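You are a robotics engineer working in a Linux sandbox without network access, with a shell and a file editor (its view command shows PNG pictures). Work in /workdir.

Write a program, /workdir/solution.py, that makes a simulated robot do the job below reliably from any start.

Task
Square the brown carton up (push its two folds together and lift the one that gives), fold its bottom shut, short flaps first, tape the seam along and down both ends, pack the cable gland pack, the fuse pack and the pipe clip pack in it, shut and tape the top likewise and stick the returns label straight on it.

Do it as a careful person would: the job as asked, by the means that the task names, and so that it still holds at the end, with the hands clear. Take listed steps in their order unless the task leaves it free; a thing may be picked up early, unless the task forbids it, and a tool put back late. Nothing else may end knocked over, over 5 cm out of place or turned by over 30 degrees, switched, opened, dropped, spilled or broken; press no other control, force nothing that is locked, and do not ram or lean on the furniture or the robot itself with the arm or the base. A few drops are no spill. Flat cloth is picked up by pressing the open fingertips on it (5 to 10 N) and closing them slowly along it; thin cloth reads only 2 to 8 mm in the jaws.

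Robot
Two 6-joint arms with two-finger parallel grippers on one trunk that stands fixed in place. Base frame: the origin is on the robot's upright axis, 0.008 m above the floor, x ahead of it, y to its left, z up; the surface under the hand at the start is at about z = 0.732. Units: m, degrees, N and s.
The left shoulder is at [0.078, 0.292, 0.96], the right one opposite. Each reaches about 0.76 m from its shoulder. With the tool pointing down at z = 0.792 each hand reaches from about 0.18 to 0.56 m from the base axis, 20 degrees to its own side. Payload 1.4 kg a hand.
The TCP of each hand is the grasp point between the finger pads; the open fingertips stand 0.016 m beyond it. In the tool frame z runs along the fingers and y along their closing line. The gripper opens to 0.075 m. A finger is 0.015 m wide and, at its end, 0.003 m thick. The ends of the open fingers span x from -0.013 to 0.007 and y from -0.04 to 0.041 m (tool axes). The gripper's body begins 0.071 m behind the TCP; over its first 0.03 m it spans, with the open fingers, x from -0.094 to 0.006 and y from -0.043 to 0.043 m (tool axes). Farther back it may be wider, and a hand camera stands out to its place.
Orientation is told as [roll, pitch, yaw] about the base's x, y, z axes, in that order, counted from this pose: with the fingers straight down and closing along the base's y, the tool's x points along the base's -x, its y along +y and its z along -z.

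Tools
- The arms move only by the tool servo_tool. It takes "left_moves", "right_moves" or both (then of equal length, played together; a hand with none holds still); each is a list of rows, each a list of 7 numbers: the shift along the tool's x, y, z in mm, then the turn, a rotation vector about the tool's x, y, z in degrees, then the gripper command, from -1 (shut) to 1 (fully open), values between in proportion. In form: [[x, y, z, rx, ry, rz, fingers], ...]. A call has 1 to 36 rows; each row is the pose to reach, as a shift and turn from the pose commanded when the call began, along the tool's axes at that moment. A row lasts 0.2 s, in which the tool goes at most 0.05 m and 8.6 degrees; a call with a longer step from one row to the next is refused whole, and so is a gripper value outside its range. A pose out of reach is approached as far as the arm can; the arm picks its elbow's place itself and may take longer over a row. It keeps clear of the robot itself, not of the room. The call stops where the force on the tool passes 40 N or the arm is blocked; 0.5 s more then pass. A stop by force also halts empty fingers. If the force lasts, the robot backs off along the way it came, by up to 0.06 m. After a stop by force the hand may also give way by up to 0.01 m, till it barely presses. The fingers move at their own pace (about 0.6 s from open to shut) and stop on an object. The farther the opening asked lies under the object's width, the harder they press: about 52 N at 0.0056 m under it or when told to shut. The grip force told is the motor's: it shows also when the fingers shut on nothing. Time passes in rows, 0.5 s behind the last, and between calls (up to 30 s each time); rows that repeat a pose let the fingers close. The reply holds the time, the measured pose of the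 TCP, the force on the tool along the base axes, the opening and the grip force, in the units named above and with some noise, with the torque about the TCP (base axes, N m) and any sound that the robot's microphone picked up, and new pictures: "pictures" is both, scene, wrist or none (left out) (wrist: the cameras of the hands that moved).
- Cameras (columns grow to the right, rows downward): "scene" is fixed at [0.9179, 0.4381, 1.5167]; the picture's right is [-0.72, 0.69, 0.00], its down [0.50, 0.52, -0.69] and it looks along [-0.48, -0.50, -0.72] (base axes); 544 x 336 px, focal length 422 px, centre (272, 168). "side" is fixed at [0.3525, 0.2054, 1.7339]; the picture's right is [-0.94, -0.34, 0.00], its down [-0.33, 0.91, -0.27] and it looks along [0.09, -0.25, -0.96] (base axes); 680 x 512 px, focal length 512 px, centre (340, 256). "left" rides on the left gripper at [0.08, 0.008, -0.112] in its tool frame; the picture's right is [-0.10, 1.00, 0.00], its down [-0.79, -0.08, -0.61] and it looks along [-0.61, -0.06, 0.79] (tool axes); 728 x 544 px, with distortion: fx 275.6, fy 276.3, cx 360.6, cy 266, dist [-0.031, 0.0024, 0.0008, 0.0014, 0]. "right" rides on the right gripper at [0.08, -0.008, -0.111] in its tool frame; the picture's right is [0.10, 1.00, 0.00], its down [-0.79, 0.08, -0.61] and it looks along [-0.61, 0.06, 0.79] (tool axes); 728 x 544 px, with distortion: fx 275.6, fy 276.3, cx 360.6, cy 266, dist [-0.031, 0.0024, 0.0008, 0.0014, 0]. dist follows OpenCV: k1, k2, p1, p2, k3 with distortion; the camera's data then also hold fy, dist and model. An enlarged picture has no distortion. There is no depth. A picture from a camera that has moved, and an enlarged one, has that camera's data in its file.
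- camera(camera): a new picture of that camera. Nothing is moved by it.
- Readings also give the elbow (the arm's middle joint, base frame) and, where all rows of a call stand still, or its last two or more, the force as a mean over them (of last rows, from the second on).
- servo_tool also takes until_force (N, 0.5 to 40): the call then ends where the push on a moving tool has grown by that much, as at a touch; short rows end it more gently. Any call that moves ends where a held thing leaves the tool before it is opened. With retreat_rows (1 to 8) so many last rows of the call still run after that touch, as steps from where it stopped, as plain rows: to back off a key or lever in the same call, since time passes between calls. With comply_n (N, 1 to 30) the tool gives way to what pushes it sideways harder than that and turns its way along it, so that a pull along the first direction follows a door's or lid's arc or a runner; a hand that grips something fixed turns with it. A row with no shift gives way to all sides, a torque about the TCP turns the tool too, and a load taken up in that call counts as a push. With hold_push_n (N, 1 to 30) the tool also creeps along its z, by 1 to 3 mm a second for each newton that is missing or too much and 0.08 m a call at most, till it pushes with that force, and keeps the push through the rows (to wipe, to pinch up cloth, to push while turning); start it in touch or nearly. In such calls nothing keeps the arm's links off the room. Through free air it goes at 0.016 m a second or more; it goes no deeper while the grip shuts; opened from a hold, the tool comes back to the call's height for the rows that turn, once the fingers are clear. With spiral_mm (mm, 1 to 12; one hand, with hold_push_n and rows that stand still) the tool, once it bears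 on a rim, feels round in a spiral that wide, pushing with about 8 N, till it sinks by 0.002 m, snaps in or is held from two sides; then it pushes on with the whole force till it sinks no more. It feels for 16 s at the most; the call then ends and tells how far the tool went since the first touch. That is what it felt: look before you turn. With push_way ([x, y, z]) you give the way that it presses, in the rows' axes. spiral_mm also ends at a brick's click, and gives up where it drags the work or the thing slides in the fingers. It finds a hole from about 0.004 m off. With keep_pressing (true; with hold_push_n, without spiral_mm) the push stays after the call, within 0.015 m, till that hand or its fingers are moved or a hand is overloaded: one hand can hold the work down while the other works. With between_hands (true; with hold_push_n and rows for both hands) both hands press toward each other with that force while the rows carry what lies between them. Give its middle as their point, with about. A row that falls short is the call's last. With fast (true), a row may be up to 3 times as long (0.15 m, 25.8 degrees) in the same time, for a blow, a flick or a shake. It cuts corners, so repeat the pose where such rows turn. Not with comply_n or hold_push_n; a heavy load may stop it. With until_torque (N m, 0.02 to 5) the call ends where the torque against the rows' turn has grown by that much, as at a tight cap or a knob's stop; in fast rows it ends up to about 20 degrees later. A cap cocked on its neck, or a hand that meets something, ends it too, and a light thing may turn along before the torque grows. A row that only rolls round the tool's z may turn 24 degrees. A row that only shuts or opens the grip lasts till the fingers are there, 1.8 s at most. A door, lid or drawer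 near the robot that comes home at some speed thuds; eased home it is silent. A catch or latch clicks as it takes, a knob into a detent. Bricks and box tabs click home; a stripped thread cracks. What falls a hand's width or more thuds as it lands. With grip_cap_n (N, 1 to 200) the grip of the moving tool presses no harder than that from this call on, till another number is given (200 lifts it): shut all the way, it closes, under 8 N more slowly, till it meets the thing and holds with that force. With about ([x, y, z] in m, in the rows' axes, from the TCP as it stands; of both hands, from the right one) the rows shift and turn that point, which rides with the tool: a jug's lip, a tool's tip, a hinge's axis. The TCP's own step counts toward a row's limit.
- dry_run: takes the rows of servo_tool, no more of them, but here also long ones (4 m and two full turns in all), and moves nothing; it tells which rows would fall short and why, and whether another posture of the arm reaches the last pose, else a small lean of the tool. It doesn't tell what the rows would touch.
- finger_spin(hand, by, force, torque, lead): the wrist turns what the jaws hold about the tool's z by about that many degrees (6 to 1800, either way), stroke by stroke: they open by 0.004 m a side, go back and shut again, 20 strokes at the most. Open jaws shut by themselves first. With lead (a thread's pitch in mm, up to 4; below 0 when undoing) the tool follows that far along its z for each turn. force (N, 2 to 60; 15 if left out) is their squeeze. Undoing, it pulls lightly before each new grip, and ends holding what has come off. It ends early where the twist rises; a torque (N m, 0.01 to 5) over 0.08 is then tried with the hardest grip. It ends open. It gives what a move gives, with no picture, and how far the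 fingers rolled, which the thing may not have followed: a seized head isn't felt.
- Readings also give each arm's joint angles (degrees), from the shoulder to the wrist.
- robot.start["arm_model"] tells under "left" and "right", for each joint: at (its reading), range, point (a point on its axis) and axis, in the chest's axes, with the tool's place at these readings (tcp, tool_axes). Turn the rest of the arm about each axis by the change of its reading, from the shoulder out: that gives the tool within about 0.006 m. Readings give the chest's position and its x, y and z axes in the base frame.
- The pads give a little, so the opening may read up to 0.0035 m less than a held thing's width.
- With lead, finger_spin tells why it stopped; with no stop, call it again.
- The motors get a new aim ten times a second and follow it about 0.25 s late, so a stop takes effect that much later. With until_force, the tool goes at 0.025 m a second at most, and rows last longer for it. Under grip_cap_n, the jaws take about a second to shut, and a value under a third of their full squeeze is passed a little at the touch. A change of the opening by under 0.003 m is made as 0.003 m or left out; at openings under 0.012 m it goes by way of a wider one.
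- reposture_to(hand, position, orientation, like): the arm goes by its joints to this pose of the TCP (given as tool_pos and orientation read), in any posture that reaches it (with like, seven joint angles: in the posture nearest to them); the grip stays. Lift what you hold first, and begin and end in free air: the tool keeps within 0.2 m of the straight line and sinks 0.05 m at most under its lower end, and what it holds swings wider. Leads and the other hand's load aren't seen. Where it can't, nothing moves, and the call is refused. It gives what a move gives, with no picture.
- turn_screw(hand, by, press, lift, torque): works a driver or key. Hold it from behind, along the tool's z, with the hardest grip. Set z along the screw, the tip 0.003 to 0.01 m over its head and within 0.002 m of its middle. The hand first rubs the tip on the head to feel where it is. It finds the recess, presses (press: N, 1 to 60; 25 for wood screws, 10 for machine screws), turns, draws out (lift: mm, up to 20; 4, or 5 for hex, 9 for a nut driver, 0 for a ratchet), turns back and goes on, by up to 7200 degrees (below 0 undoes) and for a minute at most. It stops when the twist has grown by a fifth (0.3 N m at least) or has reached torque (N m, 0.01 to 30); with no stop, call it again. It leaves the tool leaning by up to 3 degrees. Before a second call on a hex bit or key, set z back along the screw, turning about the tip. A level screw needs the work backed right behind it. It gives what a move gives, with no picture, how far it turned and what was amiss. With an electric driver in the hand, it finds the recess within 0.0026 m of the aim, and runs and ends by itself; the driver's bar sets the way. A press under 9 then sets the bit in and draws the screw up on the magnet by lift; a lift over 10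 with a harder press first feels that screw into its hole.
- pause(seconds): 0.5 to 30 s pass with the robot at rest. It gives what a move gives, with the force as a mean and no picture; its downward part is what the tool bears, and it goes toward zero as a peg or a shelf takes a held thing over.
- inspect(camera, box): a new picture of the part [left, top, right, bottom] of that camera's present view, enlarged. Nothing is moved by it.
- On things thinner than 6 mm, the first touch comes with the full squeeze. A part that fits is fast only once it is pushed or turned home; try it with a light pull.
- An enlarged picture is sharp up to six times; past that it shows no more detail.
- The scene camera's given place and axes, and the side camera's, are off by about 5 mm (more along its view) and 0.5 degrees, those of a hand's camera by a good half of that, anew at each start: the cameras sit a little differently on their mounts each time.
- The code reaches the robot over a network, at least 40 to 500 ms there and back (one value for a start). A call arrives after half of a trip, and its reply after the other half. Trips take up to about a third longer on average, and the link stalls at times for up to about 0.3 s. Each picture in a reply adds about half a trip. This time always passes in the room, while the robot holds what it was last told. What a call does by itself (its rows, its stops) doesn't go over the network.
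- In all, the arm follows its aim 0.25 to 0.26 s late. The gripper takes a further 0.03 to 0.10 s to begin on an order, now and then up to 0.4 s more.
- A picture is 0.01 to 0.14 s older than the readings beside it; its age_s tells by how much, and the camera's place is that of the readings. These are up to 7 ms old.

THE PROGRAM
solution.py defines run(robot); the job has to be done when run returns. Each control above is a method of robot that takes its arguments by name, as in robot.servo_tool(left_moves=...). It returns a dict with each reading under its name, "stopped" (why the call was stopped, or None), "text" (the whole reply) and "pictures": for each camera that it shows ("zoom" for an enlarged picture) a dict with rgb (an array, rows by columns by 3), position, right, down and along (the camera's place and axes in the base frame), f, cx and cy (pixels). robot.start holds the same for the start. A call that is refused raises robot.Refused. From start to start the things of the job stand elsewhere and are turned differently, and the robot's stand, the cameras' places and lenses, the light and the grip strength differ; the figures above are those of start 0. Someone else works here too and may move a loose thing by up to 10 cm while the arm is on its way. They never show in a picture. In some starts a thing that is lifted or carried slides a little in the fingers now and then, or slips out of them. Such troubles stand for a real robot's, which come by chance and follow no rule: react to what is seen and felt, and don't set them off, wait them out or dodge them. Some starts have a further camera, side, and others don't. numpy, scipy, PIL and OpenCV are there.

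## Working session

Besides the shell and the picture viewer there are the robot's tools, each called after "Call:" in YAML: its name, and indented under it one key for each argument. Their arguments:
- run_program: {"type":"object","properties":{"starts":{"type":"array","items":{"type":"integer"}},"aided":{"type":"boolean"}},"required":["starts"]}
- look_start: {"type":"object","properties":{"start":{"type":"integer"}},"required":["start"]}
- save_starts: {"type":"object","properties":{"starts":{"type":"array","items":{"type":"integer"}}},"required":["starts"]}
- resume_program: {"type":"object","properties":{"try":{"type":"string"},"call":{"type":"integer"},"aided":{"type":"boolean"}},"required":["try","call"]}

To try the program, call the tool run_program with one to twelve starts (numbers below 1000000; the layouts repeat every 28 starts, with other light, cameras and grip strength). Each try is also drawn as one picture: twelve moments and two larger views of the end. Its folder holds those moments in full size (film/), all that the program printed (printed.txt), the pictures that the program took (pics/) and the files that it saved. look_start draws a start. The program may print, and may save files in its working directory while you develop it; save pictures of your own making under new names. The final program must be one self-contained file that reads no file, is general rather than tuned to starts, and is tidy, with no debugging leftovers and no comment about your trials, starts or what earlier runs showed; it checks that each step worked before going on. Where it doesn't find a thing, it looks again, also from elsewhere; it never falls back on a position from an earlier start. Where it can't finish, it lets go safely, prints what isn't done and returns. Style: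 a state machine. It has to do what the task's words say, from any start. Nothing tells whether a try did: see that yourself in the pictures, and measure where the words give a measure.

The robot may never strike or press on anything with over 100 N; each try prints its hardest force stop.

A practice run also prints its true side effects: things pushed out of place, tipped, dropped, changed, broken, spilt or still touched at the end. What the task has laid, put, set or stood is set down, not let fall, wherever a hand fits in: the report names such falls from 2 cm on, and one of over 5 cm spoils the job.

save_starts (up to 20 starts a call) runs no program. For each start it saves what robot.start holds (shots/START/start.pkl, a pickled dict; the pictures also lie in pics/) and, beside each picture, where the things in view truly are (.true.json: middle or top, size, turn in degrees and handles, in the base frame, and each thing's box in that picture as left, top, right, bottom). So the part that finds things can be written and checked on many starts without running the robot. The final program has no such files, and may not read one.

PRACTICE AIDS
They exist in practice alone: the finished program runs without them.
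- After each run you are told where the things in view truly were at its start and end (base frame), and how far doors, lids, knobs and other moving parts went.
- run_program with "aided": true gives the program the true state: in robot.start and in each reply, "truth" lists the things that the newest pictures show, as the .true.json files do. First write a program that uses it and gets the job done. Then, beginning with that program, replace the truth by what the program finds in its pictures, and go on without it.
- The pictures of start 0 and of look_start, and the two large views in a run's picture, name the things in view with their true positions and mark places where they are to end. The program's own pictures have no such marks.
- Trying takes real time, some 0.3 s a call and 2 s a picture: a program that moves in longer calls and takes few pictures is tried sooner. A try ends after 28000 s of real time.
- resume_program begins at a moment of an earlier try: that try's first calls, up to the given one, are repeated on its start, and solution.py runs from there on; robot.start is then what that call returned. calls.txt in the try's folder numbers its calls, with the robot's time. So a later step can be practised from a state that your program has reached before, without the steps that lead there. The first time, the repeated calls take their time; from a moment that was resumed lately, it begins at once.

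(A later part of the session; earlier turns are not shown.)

```bash
cd /workdir && cat core.py
```

```text
import re
from collections import namedtuple
from contextlib import suppress
from copy import copy

import cv2
import numpy as np
from scipy.optimize import least_squares
from scipy.spatial.distance import cdist
from scipy.spatial.transform import Rotation

X, Y, Z = np.eye(3)
DOWN = np.diag([-1.0, 1.0, -1.0])


class Setback(Exception):
    """A step did not come out as it should."""


# ---------------------------------------------------------------- geometry

def unit(v):
    v = np.asarray(v, float)
    return v / np.linalg.norm(v)


def cross(a, b):
    a, b = np.asarray(a, float), np.asarray(b, float)
    return a[..., [1, 2, 0]] * b[..., [2, 0, 1]] - a[..., [2, 0, 1]] * b[..., [1, 2, 0]]


def sin(deg):
    return np.sin(np.radians(deg))


def cos(deg):
    return np.cos(np.radians(deg))


def wrap(deg, period=360):
    return (deg + period / 2) % period - period / 2


def heading(v):
    return np.degrees(np.arctan2(v[1], v[0]))


def rot(axis, deg):
    x, y, z = unit(axis)
    K = np.array([[0, -z, y], [z, 0, -x], [-y, x, 0]])
    return np.eye(3) + sin(deg) * K + (1 - cos(deg)) * K @ K


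def rotvec(R):
    return Rotation.from_matrix(R).as_rotvec(degrees=True)


def rpy(roll, pitch, yaw):
    return rot(Z, yaw) @ rot(Y, pitch) @ rot(X, roll) @ DOWN


def aim(z, x=None, y=None):
    """Axes whose z is given and whose x (or y) lies as near as it can to the one given."""
    z = unit(z)
    x = unit(cross(cross(z, x) if y is None else y, z))
    return np.column_stack([x, cross(z, x), z])


def pose(p=(0, 0, 0), R=None):
    T = np.eye(4)
    T[:3, 3] = p
    if R is not None:
        T[:3, :3] = R
    return T


def inv(T):
    return pose(-T[:3, :3].T @ T[:3, 3], T[:3, :3].T)


def app(T, p):
    return np.asarray(p, float) @ T[:3, :3].T + T[:3, 3]


def shifted(T, d):
    return pose(T[:3, 3] + d, T[:3, :3])


def turned(T, point, axis, deg):
    R = rot(axis, deg)
    return pose(point - R @ point, R) @ T


def apart(A, B):
    """Distance and angle between two poses."""
    c = (np.trace(A[:3, :3].T @ B[:3, :3]) - 1) / 2
    return np.linalg.norm(A[:3, 3] - B[:3, 3]), np.degrees(np.arccos(np.clip(c, -1, 1)))


def blend(A, B, t):
    w = rotvec(A[:3, :3].T @ B[:3, :3])
    R = A[:3, :3] @ Rotation.from_rotvec(w * t, degrees=True).as_matrix()
    return pose(A[:3, 3] * (1 - t) + B[:3, 3] * t, R)


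# ---------------------------------------------------------------- the arms

JOINT_LOW = np.array([-148, -88, 2, -88, 2, -118.0])
JOINT_HIGH = np.array([173, 118, 175, 88, 178, 118.0])
STIFFNESS = np.array([80, 80, 80, 10, 10, 10.0])        # N m per radian
DEAD_BAND = np.array([0.1, 0.6, 0.5, 0.6, 0.4, 0.3])    # degrees by which friction holds a joint back
MOST_TRIM = np.array([2, 2, 2, 7, 7, 7])
UPPER_ARM, FOREARM, WRIST_LINK, ELBOW_OFFSET = 0.264, 0.2522, 0.074, np.radians(13.76)
WRIST = np.array([-0.0441, 0, -0.1664])                 # in tool axes
TIP = np.array([0, 0, 0.016])
OPEN = 0.075


def dot(a, b):
    return (a * b).sum(-1)


def ik(sign, T):
    """Joint angles of the left (+1) or right (-1) arm for tool poses, and the reach left over."""
    x, z = T[..., :3, 0], T[..., :3, 2]
    W = T[..., :3, 3] + T[..., :3, :3] @ WRIST - [0.06, 0.3 * sign, 0.96]
    az = np.arctan2(W[..., 1], W[..., 0])
    out = np.multiply.outer(np.cos(az), X) + np.multiply.outer(np.sin(az), Y)
    phi = np.arctan2(dot(z, out), z[..., 2]) % (2 * np.pi)
    r = dot(W, out) - 0.02 - WRIST_LINK * np.sin(phi)
    h = W[..., 2] - WRIST_LINK * np.cos(phi)
    span = np.hypot(r, h)
    bend = np.arccos(np.clip((span ** 2 - UPPER_ARM ** 2 - FOREARM ** 2) / (2 * UPPER_ARM * FOREARM), -1, 1))
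    q2 = np.arctan2(r, h) - np.arctan2(FOREARM * np.sin(bend), UPPER_ARM + FOREARM * np.cos(bend))
    q3 = bend + ELBOW_OFFSET
    q5 = np.pi / 2 + sign * np.arcsin(np.clip(cross(out, z)[..., 2], -1, 1))
    a5 = -np.cos(phi)[..., None] * out + np.multiply.outer(np.sin(phi), Z)
    q6 = sign * np.arctan2(dot(cross(a5, x), z), -dot(a5, x))
    return np.degrees(np.stack([-sign * az, q2, q3, phi - q2 - q3, q5, q6], -1)), UPPER_ARM + FOREARM - span


def fk(sign, q):
    """Tool poses for joint angles, with a point on and the direction of each joint's axis."""
    q = np.moveaxis(np.radians(q), -1, 0)[..., None]
    out = np.cos(q[0]) * X - sign * np.sin(q[0]) * Y
    side = cross(Z, out)

    def lean(a):
        return np.sin(a) * out + np.cos(a) * Z

    base = np.array([0.06, 0.3 * sign, 0.96]) + 0 * out
    shoulder = base + 0.02 * out
    elbow = shoulder + UPPER_ARM * lean(q[1])
    cuff = elbow + FOREARM * lean(q[1] + q[2] - ELBOW_OFFSET)
    phi = q[1] + q[2] + q[3]
    wrist = cuff + WRIST_LINK * lean(phi)
    a5 = lean(phi - np.pi / 2)
    z = np.sin(q[4]) * lean(phi) - sign * np.cos(q[4]) * side
    x = sign * np.sin(q[5]) * cross(z, a5) - np.cos(q[5]) * a5
    T = np.zeros(x.shape[:-1] + (4, 4))
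    T[..., :3, :] = np.stack([x, cross(z, x), z, wrist - WRIST[0] * x - WRIST[2] * z], -1)
    T[..., 3, 3] = 1
    return (T, np.stack([base, shoulder, elbow, cuff, wrist, wrist], -2),
            np.stack([0 * out - sign * Z, side, side, side, sign * a5, -sign * z], -2))


def leeway(sign, T):
    """How far poses are inside the arm's limits, in degrees or millimetres of reach."""
    q, slack = ik(sign, T)
    return np.minimum(np.minimum(q - JOINT_LOW, JOINT_HIGH - q).min(-1), slack * 1000)


# Balls (x, y, z, radius; millimetres, tool axes) that enclose one finger and the rest of the hand.
FINGER_BALLS = np.array([(1, 1, 12, 5), (-3, 2, 0, 8), (-3, 4, -16, 9), (-18, 4, -18, 9), (-6, 10, -34, 12),
                         (-30, 10, -36, 12), (-8, 13, -55, 14), (-33, 13, -55, 14), (-58, 13, -55, 14),
                         (-83, 13, -60, 14)]) / 1000
HAND_BALLS = np.array([(x, y, -75, 18) for x in (-9, -44, -79) for y in (-30, 0, 30)]
                      + [(-44, 0, z, 34) for z in (-105, -135, -165, -190)]
                      + [(x, 0, -122, 10) for x in (0, 20, 40, 60)] + [(87, 0, -122, 17), (-83, 0, -100, 20)]) / 1000


class Block:
    """An oriented box that the arms keep clear of."""

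    def __init__(self, T, size, middle=(0, 0, 0)):
        self.T, self.half = T @ pose(middle), np.asarray(size, float) / 2

    def distance(self, points):
        d = np.abs((points - self.T[:3, 3]) @ self.T[:3, :3]) - self.half
        return np.linalg.norm(np.maximum(d, 0), axis=-1) + np.minimum(d.max(-1), 0)


class Balls:
    """Balls (x, y, z, radius) that an arm keeps clear of."""

    def __init__(self, balls):
        self.balls = balls

    def distance(self, points):
        d = cdist(points.reshape(-1, 3), self.balls[:, :3]) - self.balls[:, 3]
        return d.min(1).reshape(points.shape[:-1])


TRUNK = [Block(pose((0.0, 0, 0.8)), (0.22, 0.8, 0.16)), Block(pose((-0.03, 0, 1.3)), (0.08, 0.08, 1.0)),
         Block(pose((0.06, 0.3, 0.9)), (0.08, 0.08, 0.16)), Block(pose((0.06, -0.3, 0.9)), (0.08, 0.08, 0.16))]


class Way:
    """A waypoint: where the tool is to be, the force it is to exert there and its opening."""

    def __init__(self, T, force=(0, 0, 0), gap=None):
        self.T, self.force, self.gap = T, np.asarray(force, float), gap


class Arm:
    """One soft arm. Its joints and its foot lie a little off what is told of them, and commands lead
    the wanted pose by what load and friction take away."""

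    def __init__(self, name, reply):
        self.name, self.sign = name, 1 if name == 'left' else -1
        self.offset, self.shift = np.zeros(6), np.zeros(3)
        self.read(reply)
        self.order = self.gap
        self.carry()
        self.halted()

    def read(self, reply):
        self.told = pose(reply[self.name + '_tool_pos'], rpy(*reply[self.name + '_orientation']))
        self.T = self.truly(self.told)
        self.q = ik(self.sign, self.T)[0]
        self.gap = reply[self.name + '_finger_gap']

    def truly(self, told):
        return shifted(fk(self.sign, ik(self.sign, told)[0] + self.offset)[0], self.shift)

    def as_told(self, T):
        return fk(self.sign, ik(self.sign, shifted(T, -self.shift))[0] - self.offset)[0]

    def calibrate(self, offset, shift):
        goal, self.offset, self.shift = self.as_told(self.goal), offset, shift
        self.T, self.goal = self.truly(self.told), self.truly(goal)
        self.q = ik(self.sign, self.T)[0]

    def halted(self):
        self.command, self.goal = self.told, self.T
        self.force, self.lead, self.trim = np.zeros(3), np.zeros(6), np.zeros(6)

    def carry(self, weight=0.0, middle=TIP, contact=TIP, balls=()):
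        """Tells the arm what it holds: its weight, middle, working point and shape, in tool axes."""
        self.weight, self.middle, self.contact, self.load = weight, middle, contact, np.reshape(balls, (-1, 4))

    def balls(self, q, gap=None):
        """The balls that enclose the arm and its load at these joint angles."""
        finger = FINGER_BALLS + [0, (self.gap if gap is None else gap) / 2, 0, 0]
        local = np.vstack([finger, finger * [1, -1, 1, 1], HAND_BALLS, self.load])
        T, joints, axes = fk(self.sign, q)
        hand = np.swapaxes(T[..., :3, :3] @ local[:, :3].T, -1, -2) + T[..., None, :3, 3]
        elbow, cuff, wrist = joints[..., 2, :], joints[..., 3, :], joints[..., 4, :]
        crook = elbow + 0.24 * cross(cuff - elbow, axes[..., 2, :])
        links = [wrist + d * self.sign * axes[..., 4, :] for d in (0.035, 0.065)]
        links += [cuff + t * (crook - cuff) for t in np.linspace(0, 1, 6)] + [elbow]
        middles = np.concatenate([hand, np.stack(links, -2)], -2)
        radii = np.concatenate([local[:, 3], [0.046, 0.046, 0.046, 0.048, 0.052, 0.06, 0.068, 0.068, 0.06]])
        return np.concatenate([middles, np.broadcast_to(radii[:, None], middles.shape[:-1] + (1,))], -1)

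    def clearance(self, q, obstacles, gap=None):
        balls = self.balls(q, gap)
        return np.min([(o.distance(balls[..., :3]) - balls[..., 3]).min(-1) for o in obstacles], 0)

    def route(self, T, obstacles, gap, margin=0.025):
        """Poses that lead the arm to T past the obstacles when joined in joint space, or None."""
        ends = np.array([ik(self.sign, self.goal)[0], ik(self.sign, T)[0]])
        room = np.minimum(self.clearance(ends, obstacles, gap) - 0.003, margin)

        def free(a, b):
            q = np.linspace(a, b, int(np.abs(b - a).max() / 2.5) + 2)
            need = np.minimum((room + 0.0006 * np.abs(q[:, None] - ends).max(-1)).min(1), margin)
            return (self.clearance(q, obstacles, gap) >= need).all()

        if free(*ends):
            return [T]
        rng = np.random.default_rng(0)
        trees, weight = ([[ends[0]]], [[ends[1]]]), np.array([1, 1, 0.8, 0.5, 0.4, 0.2])
        for i in range(1500):
            spread = (8 + i / 15) / np.sqrt(weight)
            q = np.clip(rng.normal(ends[0] + rng.random() * (ends[1] - ends[0]), spread), JOINT_LOW + 8, JOINT_HIGH - 8)
            if q[2] < 25 or np.abs(ik(self.sign, fk(self.sign, q)[0])[0] - q).max() > 1 or not free(q, q):
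                continue
            joined = []
            for tree in trees:
                near = sorted(tree, key=lambda path: np.linalg.norm((path[-1] - q) * weight))[:3]
                path = next((path for path in near if free(path[-1], q)), None)
                if path is not None:
                    tree.append(path + [q])
                    joined.append(path)
            if len(joined) == 2:
                path, at, poses = joined[0] + [q] + joined[1][::-1], 0, []
                while at < len(path) - 1:
                    at = next(k for k in range(len(path) - 1, at, -1) if k == at + 1 or free(path[at], path[k]))
                    poses.append(fk(self.sign, path[at])[0])
                return poses
        return None

    def levers(self, q, point):
        """Motion of a point of the tool per radian of each joint."""
        T, points, axes = fk(self.sign, q)
        return cross(axes, app(T, point) - points)

    def step(self, T, force):
        """Moves the goal on to T and returns the command that brings the tool there."""
        q = ik(self.sign, T)[0]
        change = q - ik(self.sign, self.goal)[0]
        self.lead = np.clip(self.lead + change / 0.4, -1, 1)
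        self.trim = self.trim * np.exp(-np.abs(change).max() / 25)
        self.goal, self.force = T, force
        torque = self.levers(q, self.contact) @ force + self.levers(q, self.middle) @ (self.weight * Z)
        return self.as_told(fk(self.sign, q + np.degrees(torque / STIFFNESS) + self.lead * DEAD_BAND + self.trim)[0])

    def error(self):
        """Where the contact point is, less where it is meant to be."""
        return app(self.T, self.contact) - app(self.goal, self.contact)

    def correct(self, blocked=()):
        """Works the remaining error into the next command, except along blocked directions."""
        goal = shifted(self.goal, sum((d * (d @ self.error()) for d in blocked), np.zeros(3)))
        miss = ik(self.sign, goal)[0] - self.q
        off = np.abs(miss) > 0.12
        self.trim = np.clip(self.trim + 0.8 * miss * off, -MOST_TRIM, MOST_TRIM)
        self.lead = np.where(off & (miss * self.lead < 0), 0.5 * np.sign(miss), self.lead)

    def resistance(self, direction):
        """The force that the contact point meets along a direction, reckoned from how far it lags."""
        levers = self.levers(self.q, self.contact)
        give = levers.T / STIFFNESS @ levers @ direction
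        return self.force @ direction - give @ self.error() / (give @ give)

    def push(self):
        """The force that the contact point exerts, reckoned from how far the joints are bent."""
        torque = STIFFNESS * np.radians(ik(self.sign, self.command)[0] - ik(self.sign, self.told)[0])
        torque -= self.levers(self.q, self.middle) @ (self.weight * Z)
        trust = 1 / (STIFFNESS * (DEAD_BAND + 0.1))
        return np.linalg.lstsq(self.levers(self.q, self.contact) * trust[:, None], torque * trust, rcond=None)[0]


class Body:
    """Both arms."""

    def __init__(self, robot):
        self.robot, self.heard = robot, ''
        self.left, self.right = self.arms = Arm('left', robot.start), Arm('right', robot.start)

    def take(self, reply):
        for arm in self.arms:
            arm.read(reply)
        self.heard += ' '.join(re.findall('heard: (.*)', reply['text']))
        return reply

    def move(self, left=None, right=None, speed=0.2, rest=0, by_joints=False, **options):
        """Leads the arms through waypoints together. Returns False if a stop cut that short."""
        ways = {}
        for arm, way in ((self.left, left), (self.right, right)):
            if way is not None:
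                ways[arm] = [w if isinstance(w, Way) else Way(w) for w in (way if isinstance(way, list) else [way])]
        rows = []
        for i in range(max(map(len, ways.values()))):
            legs = {arm: (Way(arm.goal, arm.force, arm.order), way[min(i, len(way) - 1)]) for arm, way in ways.items()}
            count = max(self.rows_for(arm, a.T, b.T, speed, by_joints) for arm, (a, b) in legs.items())
            for t in np.arange(1, count + 1) / count:
                rows.append({})
                for arm, (a, b) in legs.items():
                    if by_joints:
                        T = fk(arm.sign, (1 - t) * ik(arm.sign, a.T)[0] + t * ik(arm.sign, b.T)[0])[0]
                    else:
                        T = blend(a.T, b.T, t)
                    arm.order = a.gap if b.gap is None else b.gap if by_joints else (1 - t) * a.gap + t * b.gap
                    rows[-1][arm] = arm.step(T, (1 - t) * a.force + t * b.force), arm.order
        return self.play(rows + rows[-1:] * rest, options)

    @staticmethod
    def rows_for(arm, A, B, speed, by_joints):
        length, angle = apart(A, B)
        if by_joints:
            angle = max(angle, np.abs(ik(arm.sign, A)[0] - ik(arm.sign, B)[0]).max())
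        return max(1, int(np.ceil(max(length / (0.2 * speed), angle / min(8.3, 3 + 25 * speed)))))

    def play(self, rows, options):
        """Sends rows of commands. A stop makes both arms slack, so one that only holds still is told its command
        again. Something that slides out of a hand which carries nothing is no reason to stop."""
        moving, through, self.heard = list(rows[0]), True, ''
        while rows:
            batch, last = [], {arm: arm.command for arm in rows[0]}
            for row in rows:
                parts = max(self.rows_for(arm, last[arm], T, 0.24, False) for arm, (T, _) in row.items())
                batch += [{arm: (blend(last[arm], T, (k + 1) / parts), gap) for arm, (T, gap) in row.items()}
                          for k in range(parts)]
                last = {arm: T for arm, (T, _) in row.items()}
            moves = {}
            for arm in last:
                steps = [(inv(arm.command) @ row[arm][0], row[arm][1]) for row in batch[:36]]
                moves[arm.name + '_moves'] = [
                    [*(1000 * D[:3, 3]).tolist(), *rotvec(D[:3, :3]).tolist(), min(1.0, float(2 * gap / OPEN - 1))]
                    for D, gap in steps]
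                arm.command = batch[:36][-1][arm][0]
            reply = self.take(self.robot.servo_tool(**moves, **options))
            stop, rows = reply['stopped'], batch[36:]
            if stop:
                still = {arm: (arm.command, arm.order) for arm in self.arms if arm not in moving and through}
                for arm in self.arms:
                    arm.command = arm.told
                if 'left the tool' in stop and not any(arm.weight and arm.name + ' hand' in stop for arm in self.arms):
                    rows = [{**still, **row} for row in batch[int(re.search(r'\d+|$', stop).group() or 36):] or batch[-1:]]
                else:
                    rows, through = [still] * bool(still), False
            elif 'would meet' in reply['text']:
                self.relax(moving)
                rows, through = [], False
        for arm in moving * (not through):
            arm.halted()
        return through

    def go(self, arm, way, **options):
        return self.move(**{arm.name: way}, **options)

    def other(self, arm):
        return self.right if arm is self.left else self.left

    def travel(self, arm, T, obstacles, gap=None):
        """Takes an arm to T through free air."""
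        other = self.other(arm)
        obstacles = obstacles + TRUNK + [Balls(other.balls(other.q))]
        poses = arm.route(T, obstacles, max(arm.gap, gap or 0))
        if poses is None:
            raise Setback('no free way for the %s arm' % arm.name)
        if not self.go(arm, [Way(P, gap=gap) for P in poses], by_joints=True):
            raise Setback('the %s arm met something on its way' % arm.name)

    def settle(self, *arms, within=0.002, blocked=(), tries=3):
        """Corrects the arms until their contact points are where they are meant to be. Returns whether they are."""
        for left in range(tries, -1, -1):
            off = [arm for arm in arms if
                   np.linalg.norm(arm.error() - sum((d * (d @ arm.error()) for d in blocked), np.zeros(3))) > within]
            if not off or not left:
                return not off
            for arm in off:
                arm.correct(blocked)
            self.move(**{arm.name: Way(arm.goal, arm.force) for arm in off})

    def grip(self, arm, gap, cap=200):
        self.go(arm, Way(arm.goal, arm.force, gap), rest=7, grip_cap_n=cap)
        return arm.gap

    def wait(self, seconds):
        self.take(self.robot.pause(seconds=seconds))

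    def relax(self, arms):
        """Commands arms to where they are, when it isn't known how much of a command they have taken."""
        for arm in arms:
            angles = Rotation.from_matrix(arm.told[:3, :3] @ DOWN).as_euler('xyz', degrees=True)
            with suppress(self.robot.Refused):
                self.robot.reposture_to(hand=arm.name, position=arm.told[:3, 3].tolist(), orientation=angles.tolist())
```

```bash
cd /workdir && cat plan.py step2.py step3.py
```

```text
# ---------------------------------------------------------------- choosing how to hold the tool

ATTITUDES = np.array([rot(Z, az) @ rot(Y, -lean) @ rot(Z, spin - az) @ DOWN for lean in range(0, 91, 10)
                      for az in np.linspace(0, 360, max(1, round(36 * sin(lean))), endpoint=False)
                      for spin in range(0, 360, 15)])


def at(points, R, contact=TIP):
    """Tool poses, one for each attitude and point, that bring the contact to the points."""
    points = np.reshape(points, (-1, 3))
    T = np.zeros(R.shape[:-2] + (len(points), 4, 4))
    T[..., :3, :3] = R[..., None, :, :]
    T[..., :3, 3] = points - (R @ contact)[..., None, :]
    T[..., 3, 3] = 1
    return T


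class Options:
    """Sequences of poses by which an arm could do a step, rated by how well they keep from the arm's
    limits and from the obstacles, which are given for each pose. The fingers' ends may touch things."""

    def __init__(self, arm, poses, obstacles, gaps=0.0, cost=0.0, most=400, touch=True):
        poses = np.asarray(poses)
        free = leeway(arm.sign, poses).min(1)
        cost = cost + 3 * np.exp(-free.clip(0) / 7)
        order = np.array([k for k in np.argsort(cost) if free[k] > 3], int)
        if len(order) > most:
            order = order[(np.linspace(0, 1, most) ** 2 * (len(order) - most)).astype(int) + np.arange(most)]
        if not len(order):
            raise Setback('the %s arm cannot reach' % arm.name)
        q = ik(arm.sign, poses[order])[0]
        balls = np.stack([arm.balls(q[:, k], g) for k, g in enumerate(np.broadcast_to(gaps, q.shape[1]))], 1)
        rest = np.delete(balls, [0, 1, 10, 11], -2) if touch else balls
        wanted = np.linalg.norm(rest[0, 0, :, :3] - app(poses[order[0], 0], TIP), axis=-1)
        wanted = np.clip(0.3 * wanted, 0.005 if touch else 0.02, 0.03)
        room = np.min([(o.distance(rest[:, k, :, :3]) - rest[:, k, :, 3]) / wanted
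                       for k, some in enumerate(obstacles) for o in some + TRUNK], (0, 2))
        fits = room > -0.1
        if not fits.any():
            raise Setback('the %s arm has no room' % arm.name)
        self.poses, self.balls = poses[order][fits], balls[fits]
        self.cost = (cost[order] + 3 * np.exp(-3 * room))[fits]
        self.rating = np.full(len(poses), np.inf)
        self.rating[order[fits]] = self.cost

    def beside(self, balls):
        """The costs with the other arm's balls, given for each pose, in the way."""
        mine, theirs = self.balls[..., :3], balls[..., :3]
        squares = dot(mine, mine)[..., None] + dot(theirs, theirs)[..., None, :] - 2 * mine @ np.swapaxes(theirs, -1, -2)
        room = (np.sqrt(squares.clip(0)) - self.balls[..., 3:] - balls[..., None, :, 3]).min((1, 2, 3))
        return self.cost + 4 * np.exp(-room / 0.015), room

    def best(self, balls=None):
        cost, room = (self.cost, np.ones(len(self.cost))) if balls is None else self.beside(balls)
        k = cost.argmin()
        if room[k] < 0.004:
            raise Setback('the arms would be in each other\'s way')
        return Plan(self.poses[k], self.balls[k], cost[k])


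Plan = namedtuple('Plan', 'poses balls cost')


def together(a, b):
    """The best plans for two arms that go through their poses side by side."""
    found = []
    for i in {0, a.beside(b.balls[b.cost.argmin()])[0].argmin()}:
        for _ in range(2):
            j = b.beside(a.balls[i])[0].argmin()
            cost = a.beside(b.balls[j])[0]
            i = cost.argmin()
        found.append((cost[i] + b.cost[j], j))
    j = min(found)[1]
    return a.best(b.balls[j]), Plan(b.poses[j], b.balls[j], b.cost[j])


def leaning(toward, within):
    """The attitudes whose fingers point within an angle of a direction, and a cost for how far they are off it."""
    along = ATTITUDES[:, :, 2] @ unit(toward)
    return ATTITUDES[along > cos(within)], 1 - along[along > cos(within)]


# ---------------------------------------------------------------- the carton

LENGTH, WIDTH, FLAP, BOARD, SLOT = 0.22, 0.15, 0.075, 0.004, 0.006
OPENED, SHUT = (0, 0, 0, 0), (90, 90, 90, 90)


def cuboid(size, middle=(0, 0, 0)):
    return np.array([(x, y, z) for x in (-0.5, 0.5) for y in (-0.5, 0.5) for z in (-0.5, 0.5)]) * size + middle


def flap_frame(B, side, angle=0.0, corner=90.0):
    """The frame of an upper flap: origin on its hinge, z toward its edge, x out of its outer face. B is the
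    carton's frame, with x along the seam toward the right. Sides count from there: 0 and 2 are the short ones."""
    if side % 2:
        hinge = pose((0.075 * cos(corner), 0.075 * sin(corner), 0.0505), rot(Z, 90))
    else:
        hinge = pose((0.11, 0, 0.047), rot(Z, corner - 90))
    return B @ np.diag([-1, -1, 1, 1] if side > 1 else [1] * 4) @ hinge @ pose((BOARD / 2, 0, 0), rot(Y, -angle))


def carton_pieces(B, upper=OPENED, lower=OPENED, corner=90.0):
    """The corners of the walls and flaps."""
    pieces = []
    for side in range(4):
        span, height = (LENGTH, 0.101) if side % 2 else (WIDTH, 0.094)
        pieces.append(app(flap_frame(B, side, 0, corner), cuboid((BOARD, span, height), (0, 0, -height / 2))))
        flap = cuboid((BOARD, span - SLOT, FLAP), (0, 0, FLAP / 2))
        pieces.append(app(flap_frame(B, side, upper[side], corner), flap))
        pieces.append(app(flap_frame(B @ np.diag([1, 1, -1, 1]), side, lower[side], corner), flap))
    return pieces


def carton_blocks(B, angles=OPENED):
    """Walls and upper flaps of the standing carton. A flap whose angle is None is left out."""
    blocks = []
    for side, angle in enumerate(angles):
        span = LENGTH if side % 2 else WIDTH
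        blocks.append(Block(flap_frame(B, side), (BOARD, span, 0.175), (0, 0, -0.0875)))
        if angle is not None:
            blocks.append(Block(flap_frame(B, side, angle), (BOARD, span, FLAP), (0, 0, FLAP / 2)))
    return blocks


def rim(length, width, z=0.0):
    """Points all round a rectangle."""
    t = np.linspace(-0.5, 0.5, 9)
    return np.array([p for a in t for b in (-0.5, 0.5) for p in ((a * length, b * width, z), (b * length, a * width, z))])


def spacing(poses, points, obstacles):
    """How far the points of a thing keep from the obstacles at each of its poses."""
    placed = np.swapaxes(poses[..., :3, :3] @ points.T, -1, -2) + poses[..., None, :3, 3]
    return np.min([o.distance(placed).min(-1) for o in obstacles], 0)


def places(xs, ys, yaws, z):
    return np.array([pose((x, y, z), R) for R in [rot(Z, yaw) for yaw in yaws] for x in xs for y in ys])


def pads_first(toward, within):
    """Those of them in which the pads' ends, which grip better than the fingers' backs, meet a face in that direction."""
    R, off = leaning(toward, within)
    level = np.abs(R[:, :, 1] @ unit(toward)) < 0.12
    return R[level], off[level]


# ---------------------------------------------------------------- folding the flaps

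def short_gap(angle):
    return np.interp(angle, [60, 100], [0.05, 0])


def short_poses(B, side, R, angles):
    """A tool pushes a short flap in with the pad of its outer finger."""
    poses = at([app(flap_frame(B, side, a), [0.003, 0, 0.057]) + 0.008 * B[:3, 1] for a in angles], R)
    outer = np.sign(R[..., 1] @ flap_frame(B, side)[:3, 0])[..., None] * R[..., 1]
    poses[..., :3, 3] -= outer[..., None, :] * short_gap(angles)[:, None] / 2
    return poses


def plan_shorts(arms, B, around):
    options, angles = [], (0, 60, 90, 115)
    obstacles = [around + carton_blocks(B, (None, 0, None, 0))] * (len(angles) + 1)
    for arm, side in zip(arms, (2, 0)):
        out = flap_frame(B, side)[:3, 0]
        R, off = leaning(-Z - 0.5 * out, 55)
        keep = (np.abs(R[:, :, 1] @ out) > 0.65) & (R[:, :, 2] @ out < 0.2)
        poses = short_poses(B, side, R[keep], angles)
        options.append(Options(arm, np.concatenate([backed(poses[:, :1], 0.04), poses], 1), obstacles, short_gap((0, *angles)),
                               (2 * off + 3 * (R[:, :, 0] @ out) ** 2)[keep]))
    return together(*options)


Stride = namedtuple('Stride', 'angle gap inward up')
STRIDES = [Stride(15, 0.065, 0.022, 0.10), Stride(15, 0.065, 0.022, 0.03), Stride(15, 0.065, 0.02, 0),
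           Stride(35, 0.035, 0.011, 0), Stride(60, 0.01, 0.007, 0.002)]


def astride(B, pitch, stride):
    """The jaws lie on both sides of the far long flap's end, the inner fingertip on the short flap."""
    H = flap_frame(B, 1, stride.angle)
    R = aim(cos(pitch) * B[:3, 0] - sin(pitch) * H[:3, 2], x=-H[:3, 2] - B[:3, 0])
    inner = app(B, [-0.078, 0.075 - stride.inward, 0.048 + stride.up])
    return at(inner + stride.gap / 2 * H[:3, 0], R, TIP + 0.007 * X)[0]


def plan_far_flap(arms, B, around):
    """The left hand folds the far long flap, and both hands keep a short flap down under it."""
    def scene(short, far=0):
        return around + carton_blocks(B, (short, far, short, 0))

    R, off = leaning(-Z, 65)
    return together(Options(arms[0], [[astride(B, 14, stride) for stride in STRIDES]], [around] * 5, [s.gap for s in STRIDES]),
                    Options(arms[1], at([app(B, [0.065, -0.02, 0.049 + up]) for up in (0.1, 0.04, 0, 0, 0)], R),
                            [scene(70), scene(70), scene(92), scene(92, 30), scene(92, 55)], 0, 2 * off))


def on_long_flap(B, side, angle, off=0.002):
    return app(flap_frame(B, side, angle), [off, 0.045 if side == 1 else -0.005, 0.058])


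def plan_push(arm, carton, side, around, other):
    """A fingertip shuts a long flap."""
    B, angles = carton.B, np.linspace(carton.upper[side], 90, 3)[[0, 0, 1, 2]]
    R, off = leaning(-flap_frame(B, side, angles[2] - 10)[:3, 0], 55)
    points = [on_long_flap(B, side, *place) for place in zip(angles, (0.03, 0.002, 0.002, 0.002))]
    scenes = [around + carton_blocks(B, np.where(np.arange(4) == side, angle, carton.upper)) for angle in angles]
    return Options(arm, at(points, R), scenes, 0, 2 * off).best(other.balls(other.q)[None])


def plan_cover(arm, B, around, other):
    ways = [(pitch, yaw) for pitch in range(30, 66, 5) for yaw in range(-30, 31, 10)]
    poses = []
    for pitch, yaw in ways:
        R = rot(Z, yaw) @ aim(cos(pitch) * B[:3, 0] - sin(pitch) * Z, x=-B[:3, 0] - Z)
        poses.append([shifted(covering(B, R, 45).T, 0.05 * Z), covering(B, R, 90).T])
    return Options(arm, poses, [around + carton_blocks(B, SHUT)] * 2, 0.044,
                   np.array([(yaw / 30) ** 2 + ((pitch - 50) / 30) ** 2 for pitch, yaw in ways])).best(other)


def covering(B, R, angle, force=0.0):
    """Two fingertips, one on each long flap."""
    _, y, z = app(flap_frame(pose(), 1, angle), [0.002, 0, 0.055])
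    return Way(at(app(B, [-0.06, 0, z]), R, TIP + 0.007 * X)[0], -force * Z, min(OPEN, 2 * y / abs(R[:, 1] @ B[:3, 1])))


def plan_free(arm, B, around, other):
    """A fingertip presses the left short flap down, since its edge has caught the far flap."""
    R, off = leaning(-Z, 50)
    return Options(arm, at([app(B, [-0.048, -0.025, z]) for z in (0.15, 0.047)], R),
                   [around + carton_blocks(B, (88, 30, None, 0))] * 2, 0, off).best(other.balls(other.q)[None])


# ---------------------------------------------------------------- the tape gun

ON_WALL, ON_TOP = 0.1255, 0.064                             # the roller's axis in the carton's frame
LEG, SEAM = (0, 0.02, 0.04), np.linspace(0.1, -0.1, 11)     # where it presses the tape on


def gun_hold(tilt, facing):
    return pose([-0.085, -0.02, 0.02], aim(sin(tilt) * X - cos(tilt) * Z, y=-facing * Y))


WORKING_HOLD = gun_hold(20, 1)


def moving_holds():
    ways = [(tilt, roll) for tilt in range(-20, 51, 10) for roll in (-16, -8, 0, 8, 16)]
    held = np.array([gun_hold(tilt, -1) for tilt, _ in ways])
    return Holds(np.array([turned(T, T[:3, 3], X, roll) for T, (_, roll) in zip(held, ways)]), held,
                 np.array([((tilt - 15) / 40) ** 2 + (roll / 10) ** 2 for tilt, roll in ways]))


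def gun_at(B, x, z, pitch):
    """The gun with its roller at a place in the plane of the seam and its handle leading to the left."""
    return B @ at(x * X + z * Z, aim(-Y, x=cos(45 - pitch) * X - sin(45 - pitch) * Z), ROLLER)[0]


def plan_park(arm, room, work):
    """A plan to lay the gun beside the carton, turned so that the arm can take it in the working hold."""
    spots = places(np.arange(0.26, 0.62, 0.02), np.arange(-0.68, -0.3, 0.02), range(10, 91, 10), room.z)
    around = room.around(room.gun) + [Block(work, (0.3, 0.2, 0.5))]
    outline = np.vstack([disc(0.055, (0, 0.009, 0.02)), ROLLER, HANDLE])
    inset = np.array([room.inset(app(T, [(0, 0, 0), ROLLER, (-0.1, -0.02, 0)])).min() for T in spots])
    cost = (np.exp((0.03 - spacing(spots, outline, around[1:])) / 0.02) + np.exp((0.03 - inset) / 0.015)
            + np.exp((-0.55 - app(inv(room.edge), spots[:, :3, 3])[:, 1]) / 0.02))
    cost = rate_holds(arm, spots @ WORKING_HOLD, around, GUN.gap, cost + np.exp((20 - leeway(arm.sign, spots @ WORKING_HOLD)) / 8))
    best = np.argsort(cost)[:150]
    return plan_carry(arm, room.gun, moving_holds(), spots[best], around, cost[best])


def gun_balls(arm, gun, B, stations):
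    """The balls of the arm with the gun at some stations of its run."""
    poses = np.array([gun_at(B, *station) @ WORKING_HOLD for station in stations])
    return gun.burden(copy(arm), WORKING_HOLD).balls(ik(arm.sign, poses)[0], GUN.width).reshape(1, -1, 4)


def plan_steady(arm, B, around, other):
    """A left fingertip holds the carton down while the roller presses on its left end."""
    R, off = pads_first(-Z, 61)
    spots = np.array([(x, y, 0.0525) for x in (-0.06, -0.03, 0, 0.03) for y in (0.01, 0.03, 0.05)])
    cost = np.add.outer(2 * off, 40 * spots[:, 1]).ravel()
    return Options(arm, at(app(B, spots), R).reshape(-1, 1, 4, 4), [around + carton_blocks(B, SHUT)], 0, cost, 1000).best(other)


def plan_cut(arm, gun, B, around, other):
    """The gun is drawn on from the end of its run, to wherever there is room."""
    ways = [(y, z, pitch) for y in (-1, -0.5, 0) for z in (0, 0.5) for pitch in (5, -10, -25)]
    poses = [[shifted(gun_at(B, -ON_WALL, 0, pitch), 0.135 * B[:3, :3] @ unit([-1, y, z])) @ gun.held] for y, z, pitch in ways]
    return Options(arm, poses, [around], arm.gap, np.array([z - y / 2 for y, z, _ in ways])).best(other.balls(other.q)[None])


def plan_return(arm, gun, home, around):
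    steps = places((-0.015, 0, 0.015), (-0.015, 0, 0.015), (-10, 0, 10), 0)
    spots = home @ pose(gun.middle) @ steps @ pose(-gun.middle)
    cost = [np.dot(apart(T, pose()), [60, 0.08]) for T in steps] + np.exp((0.04 - spacing(spots, GUN.balls[:, :3], around[1:])) / 0.01)
    return plan_carry(arm, gun, moving_holds(), spots, around, cost)
```

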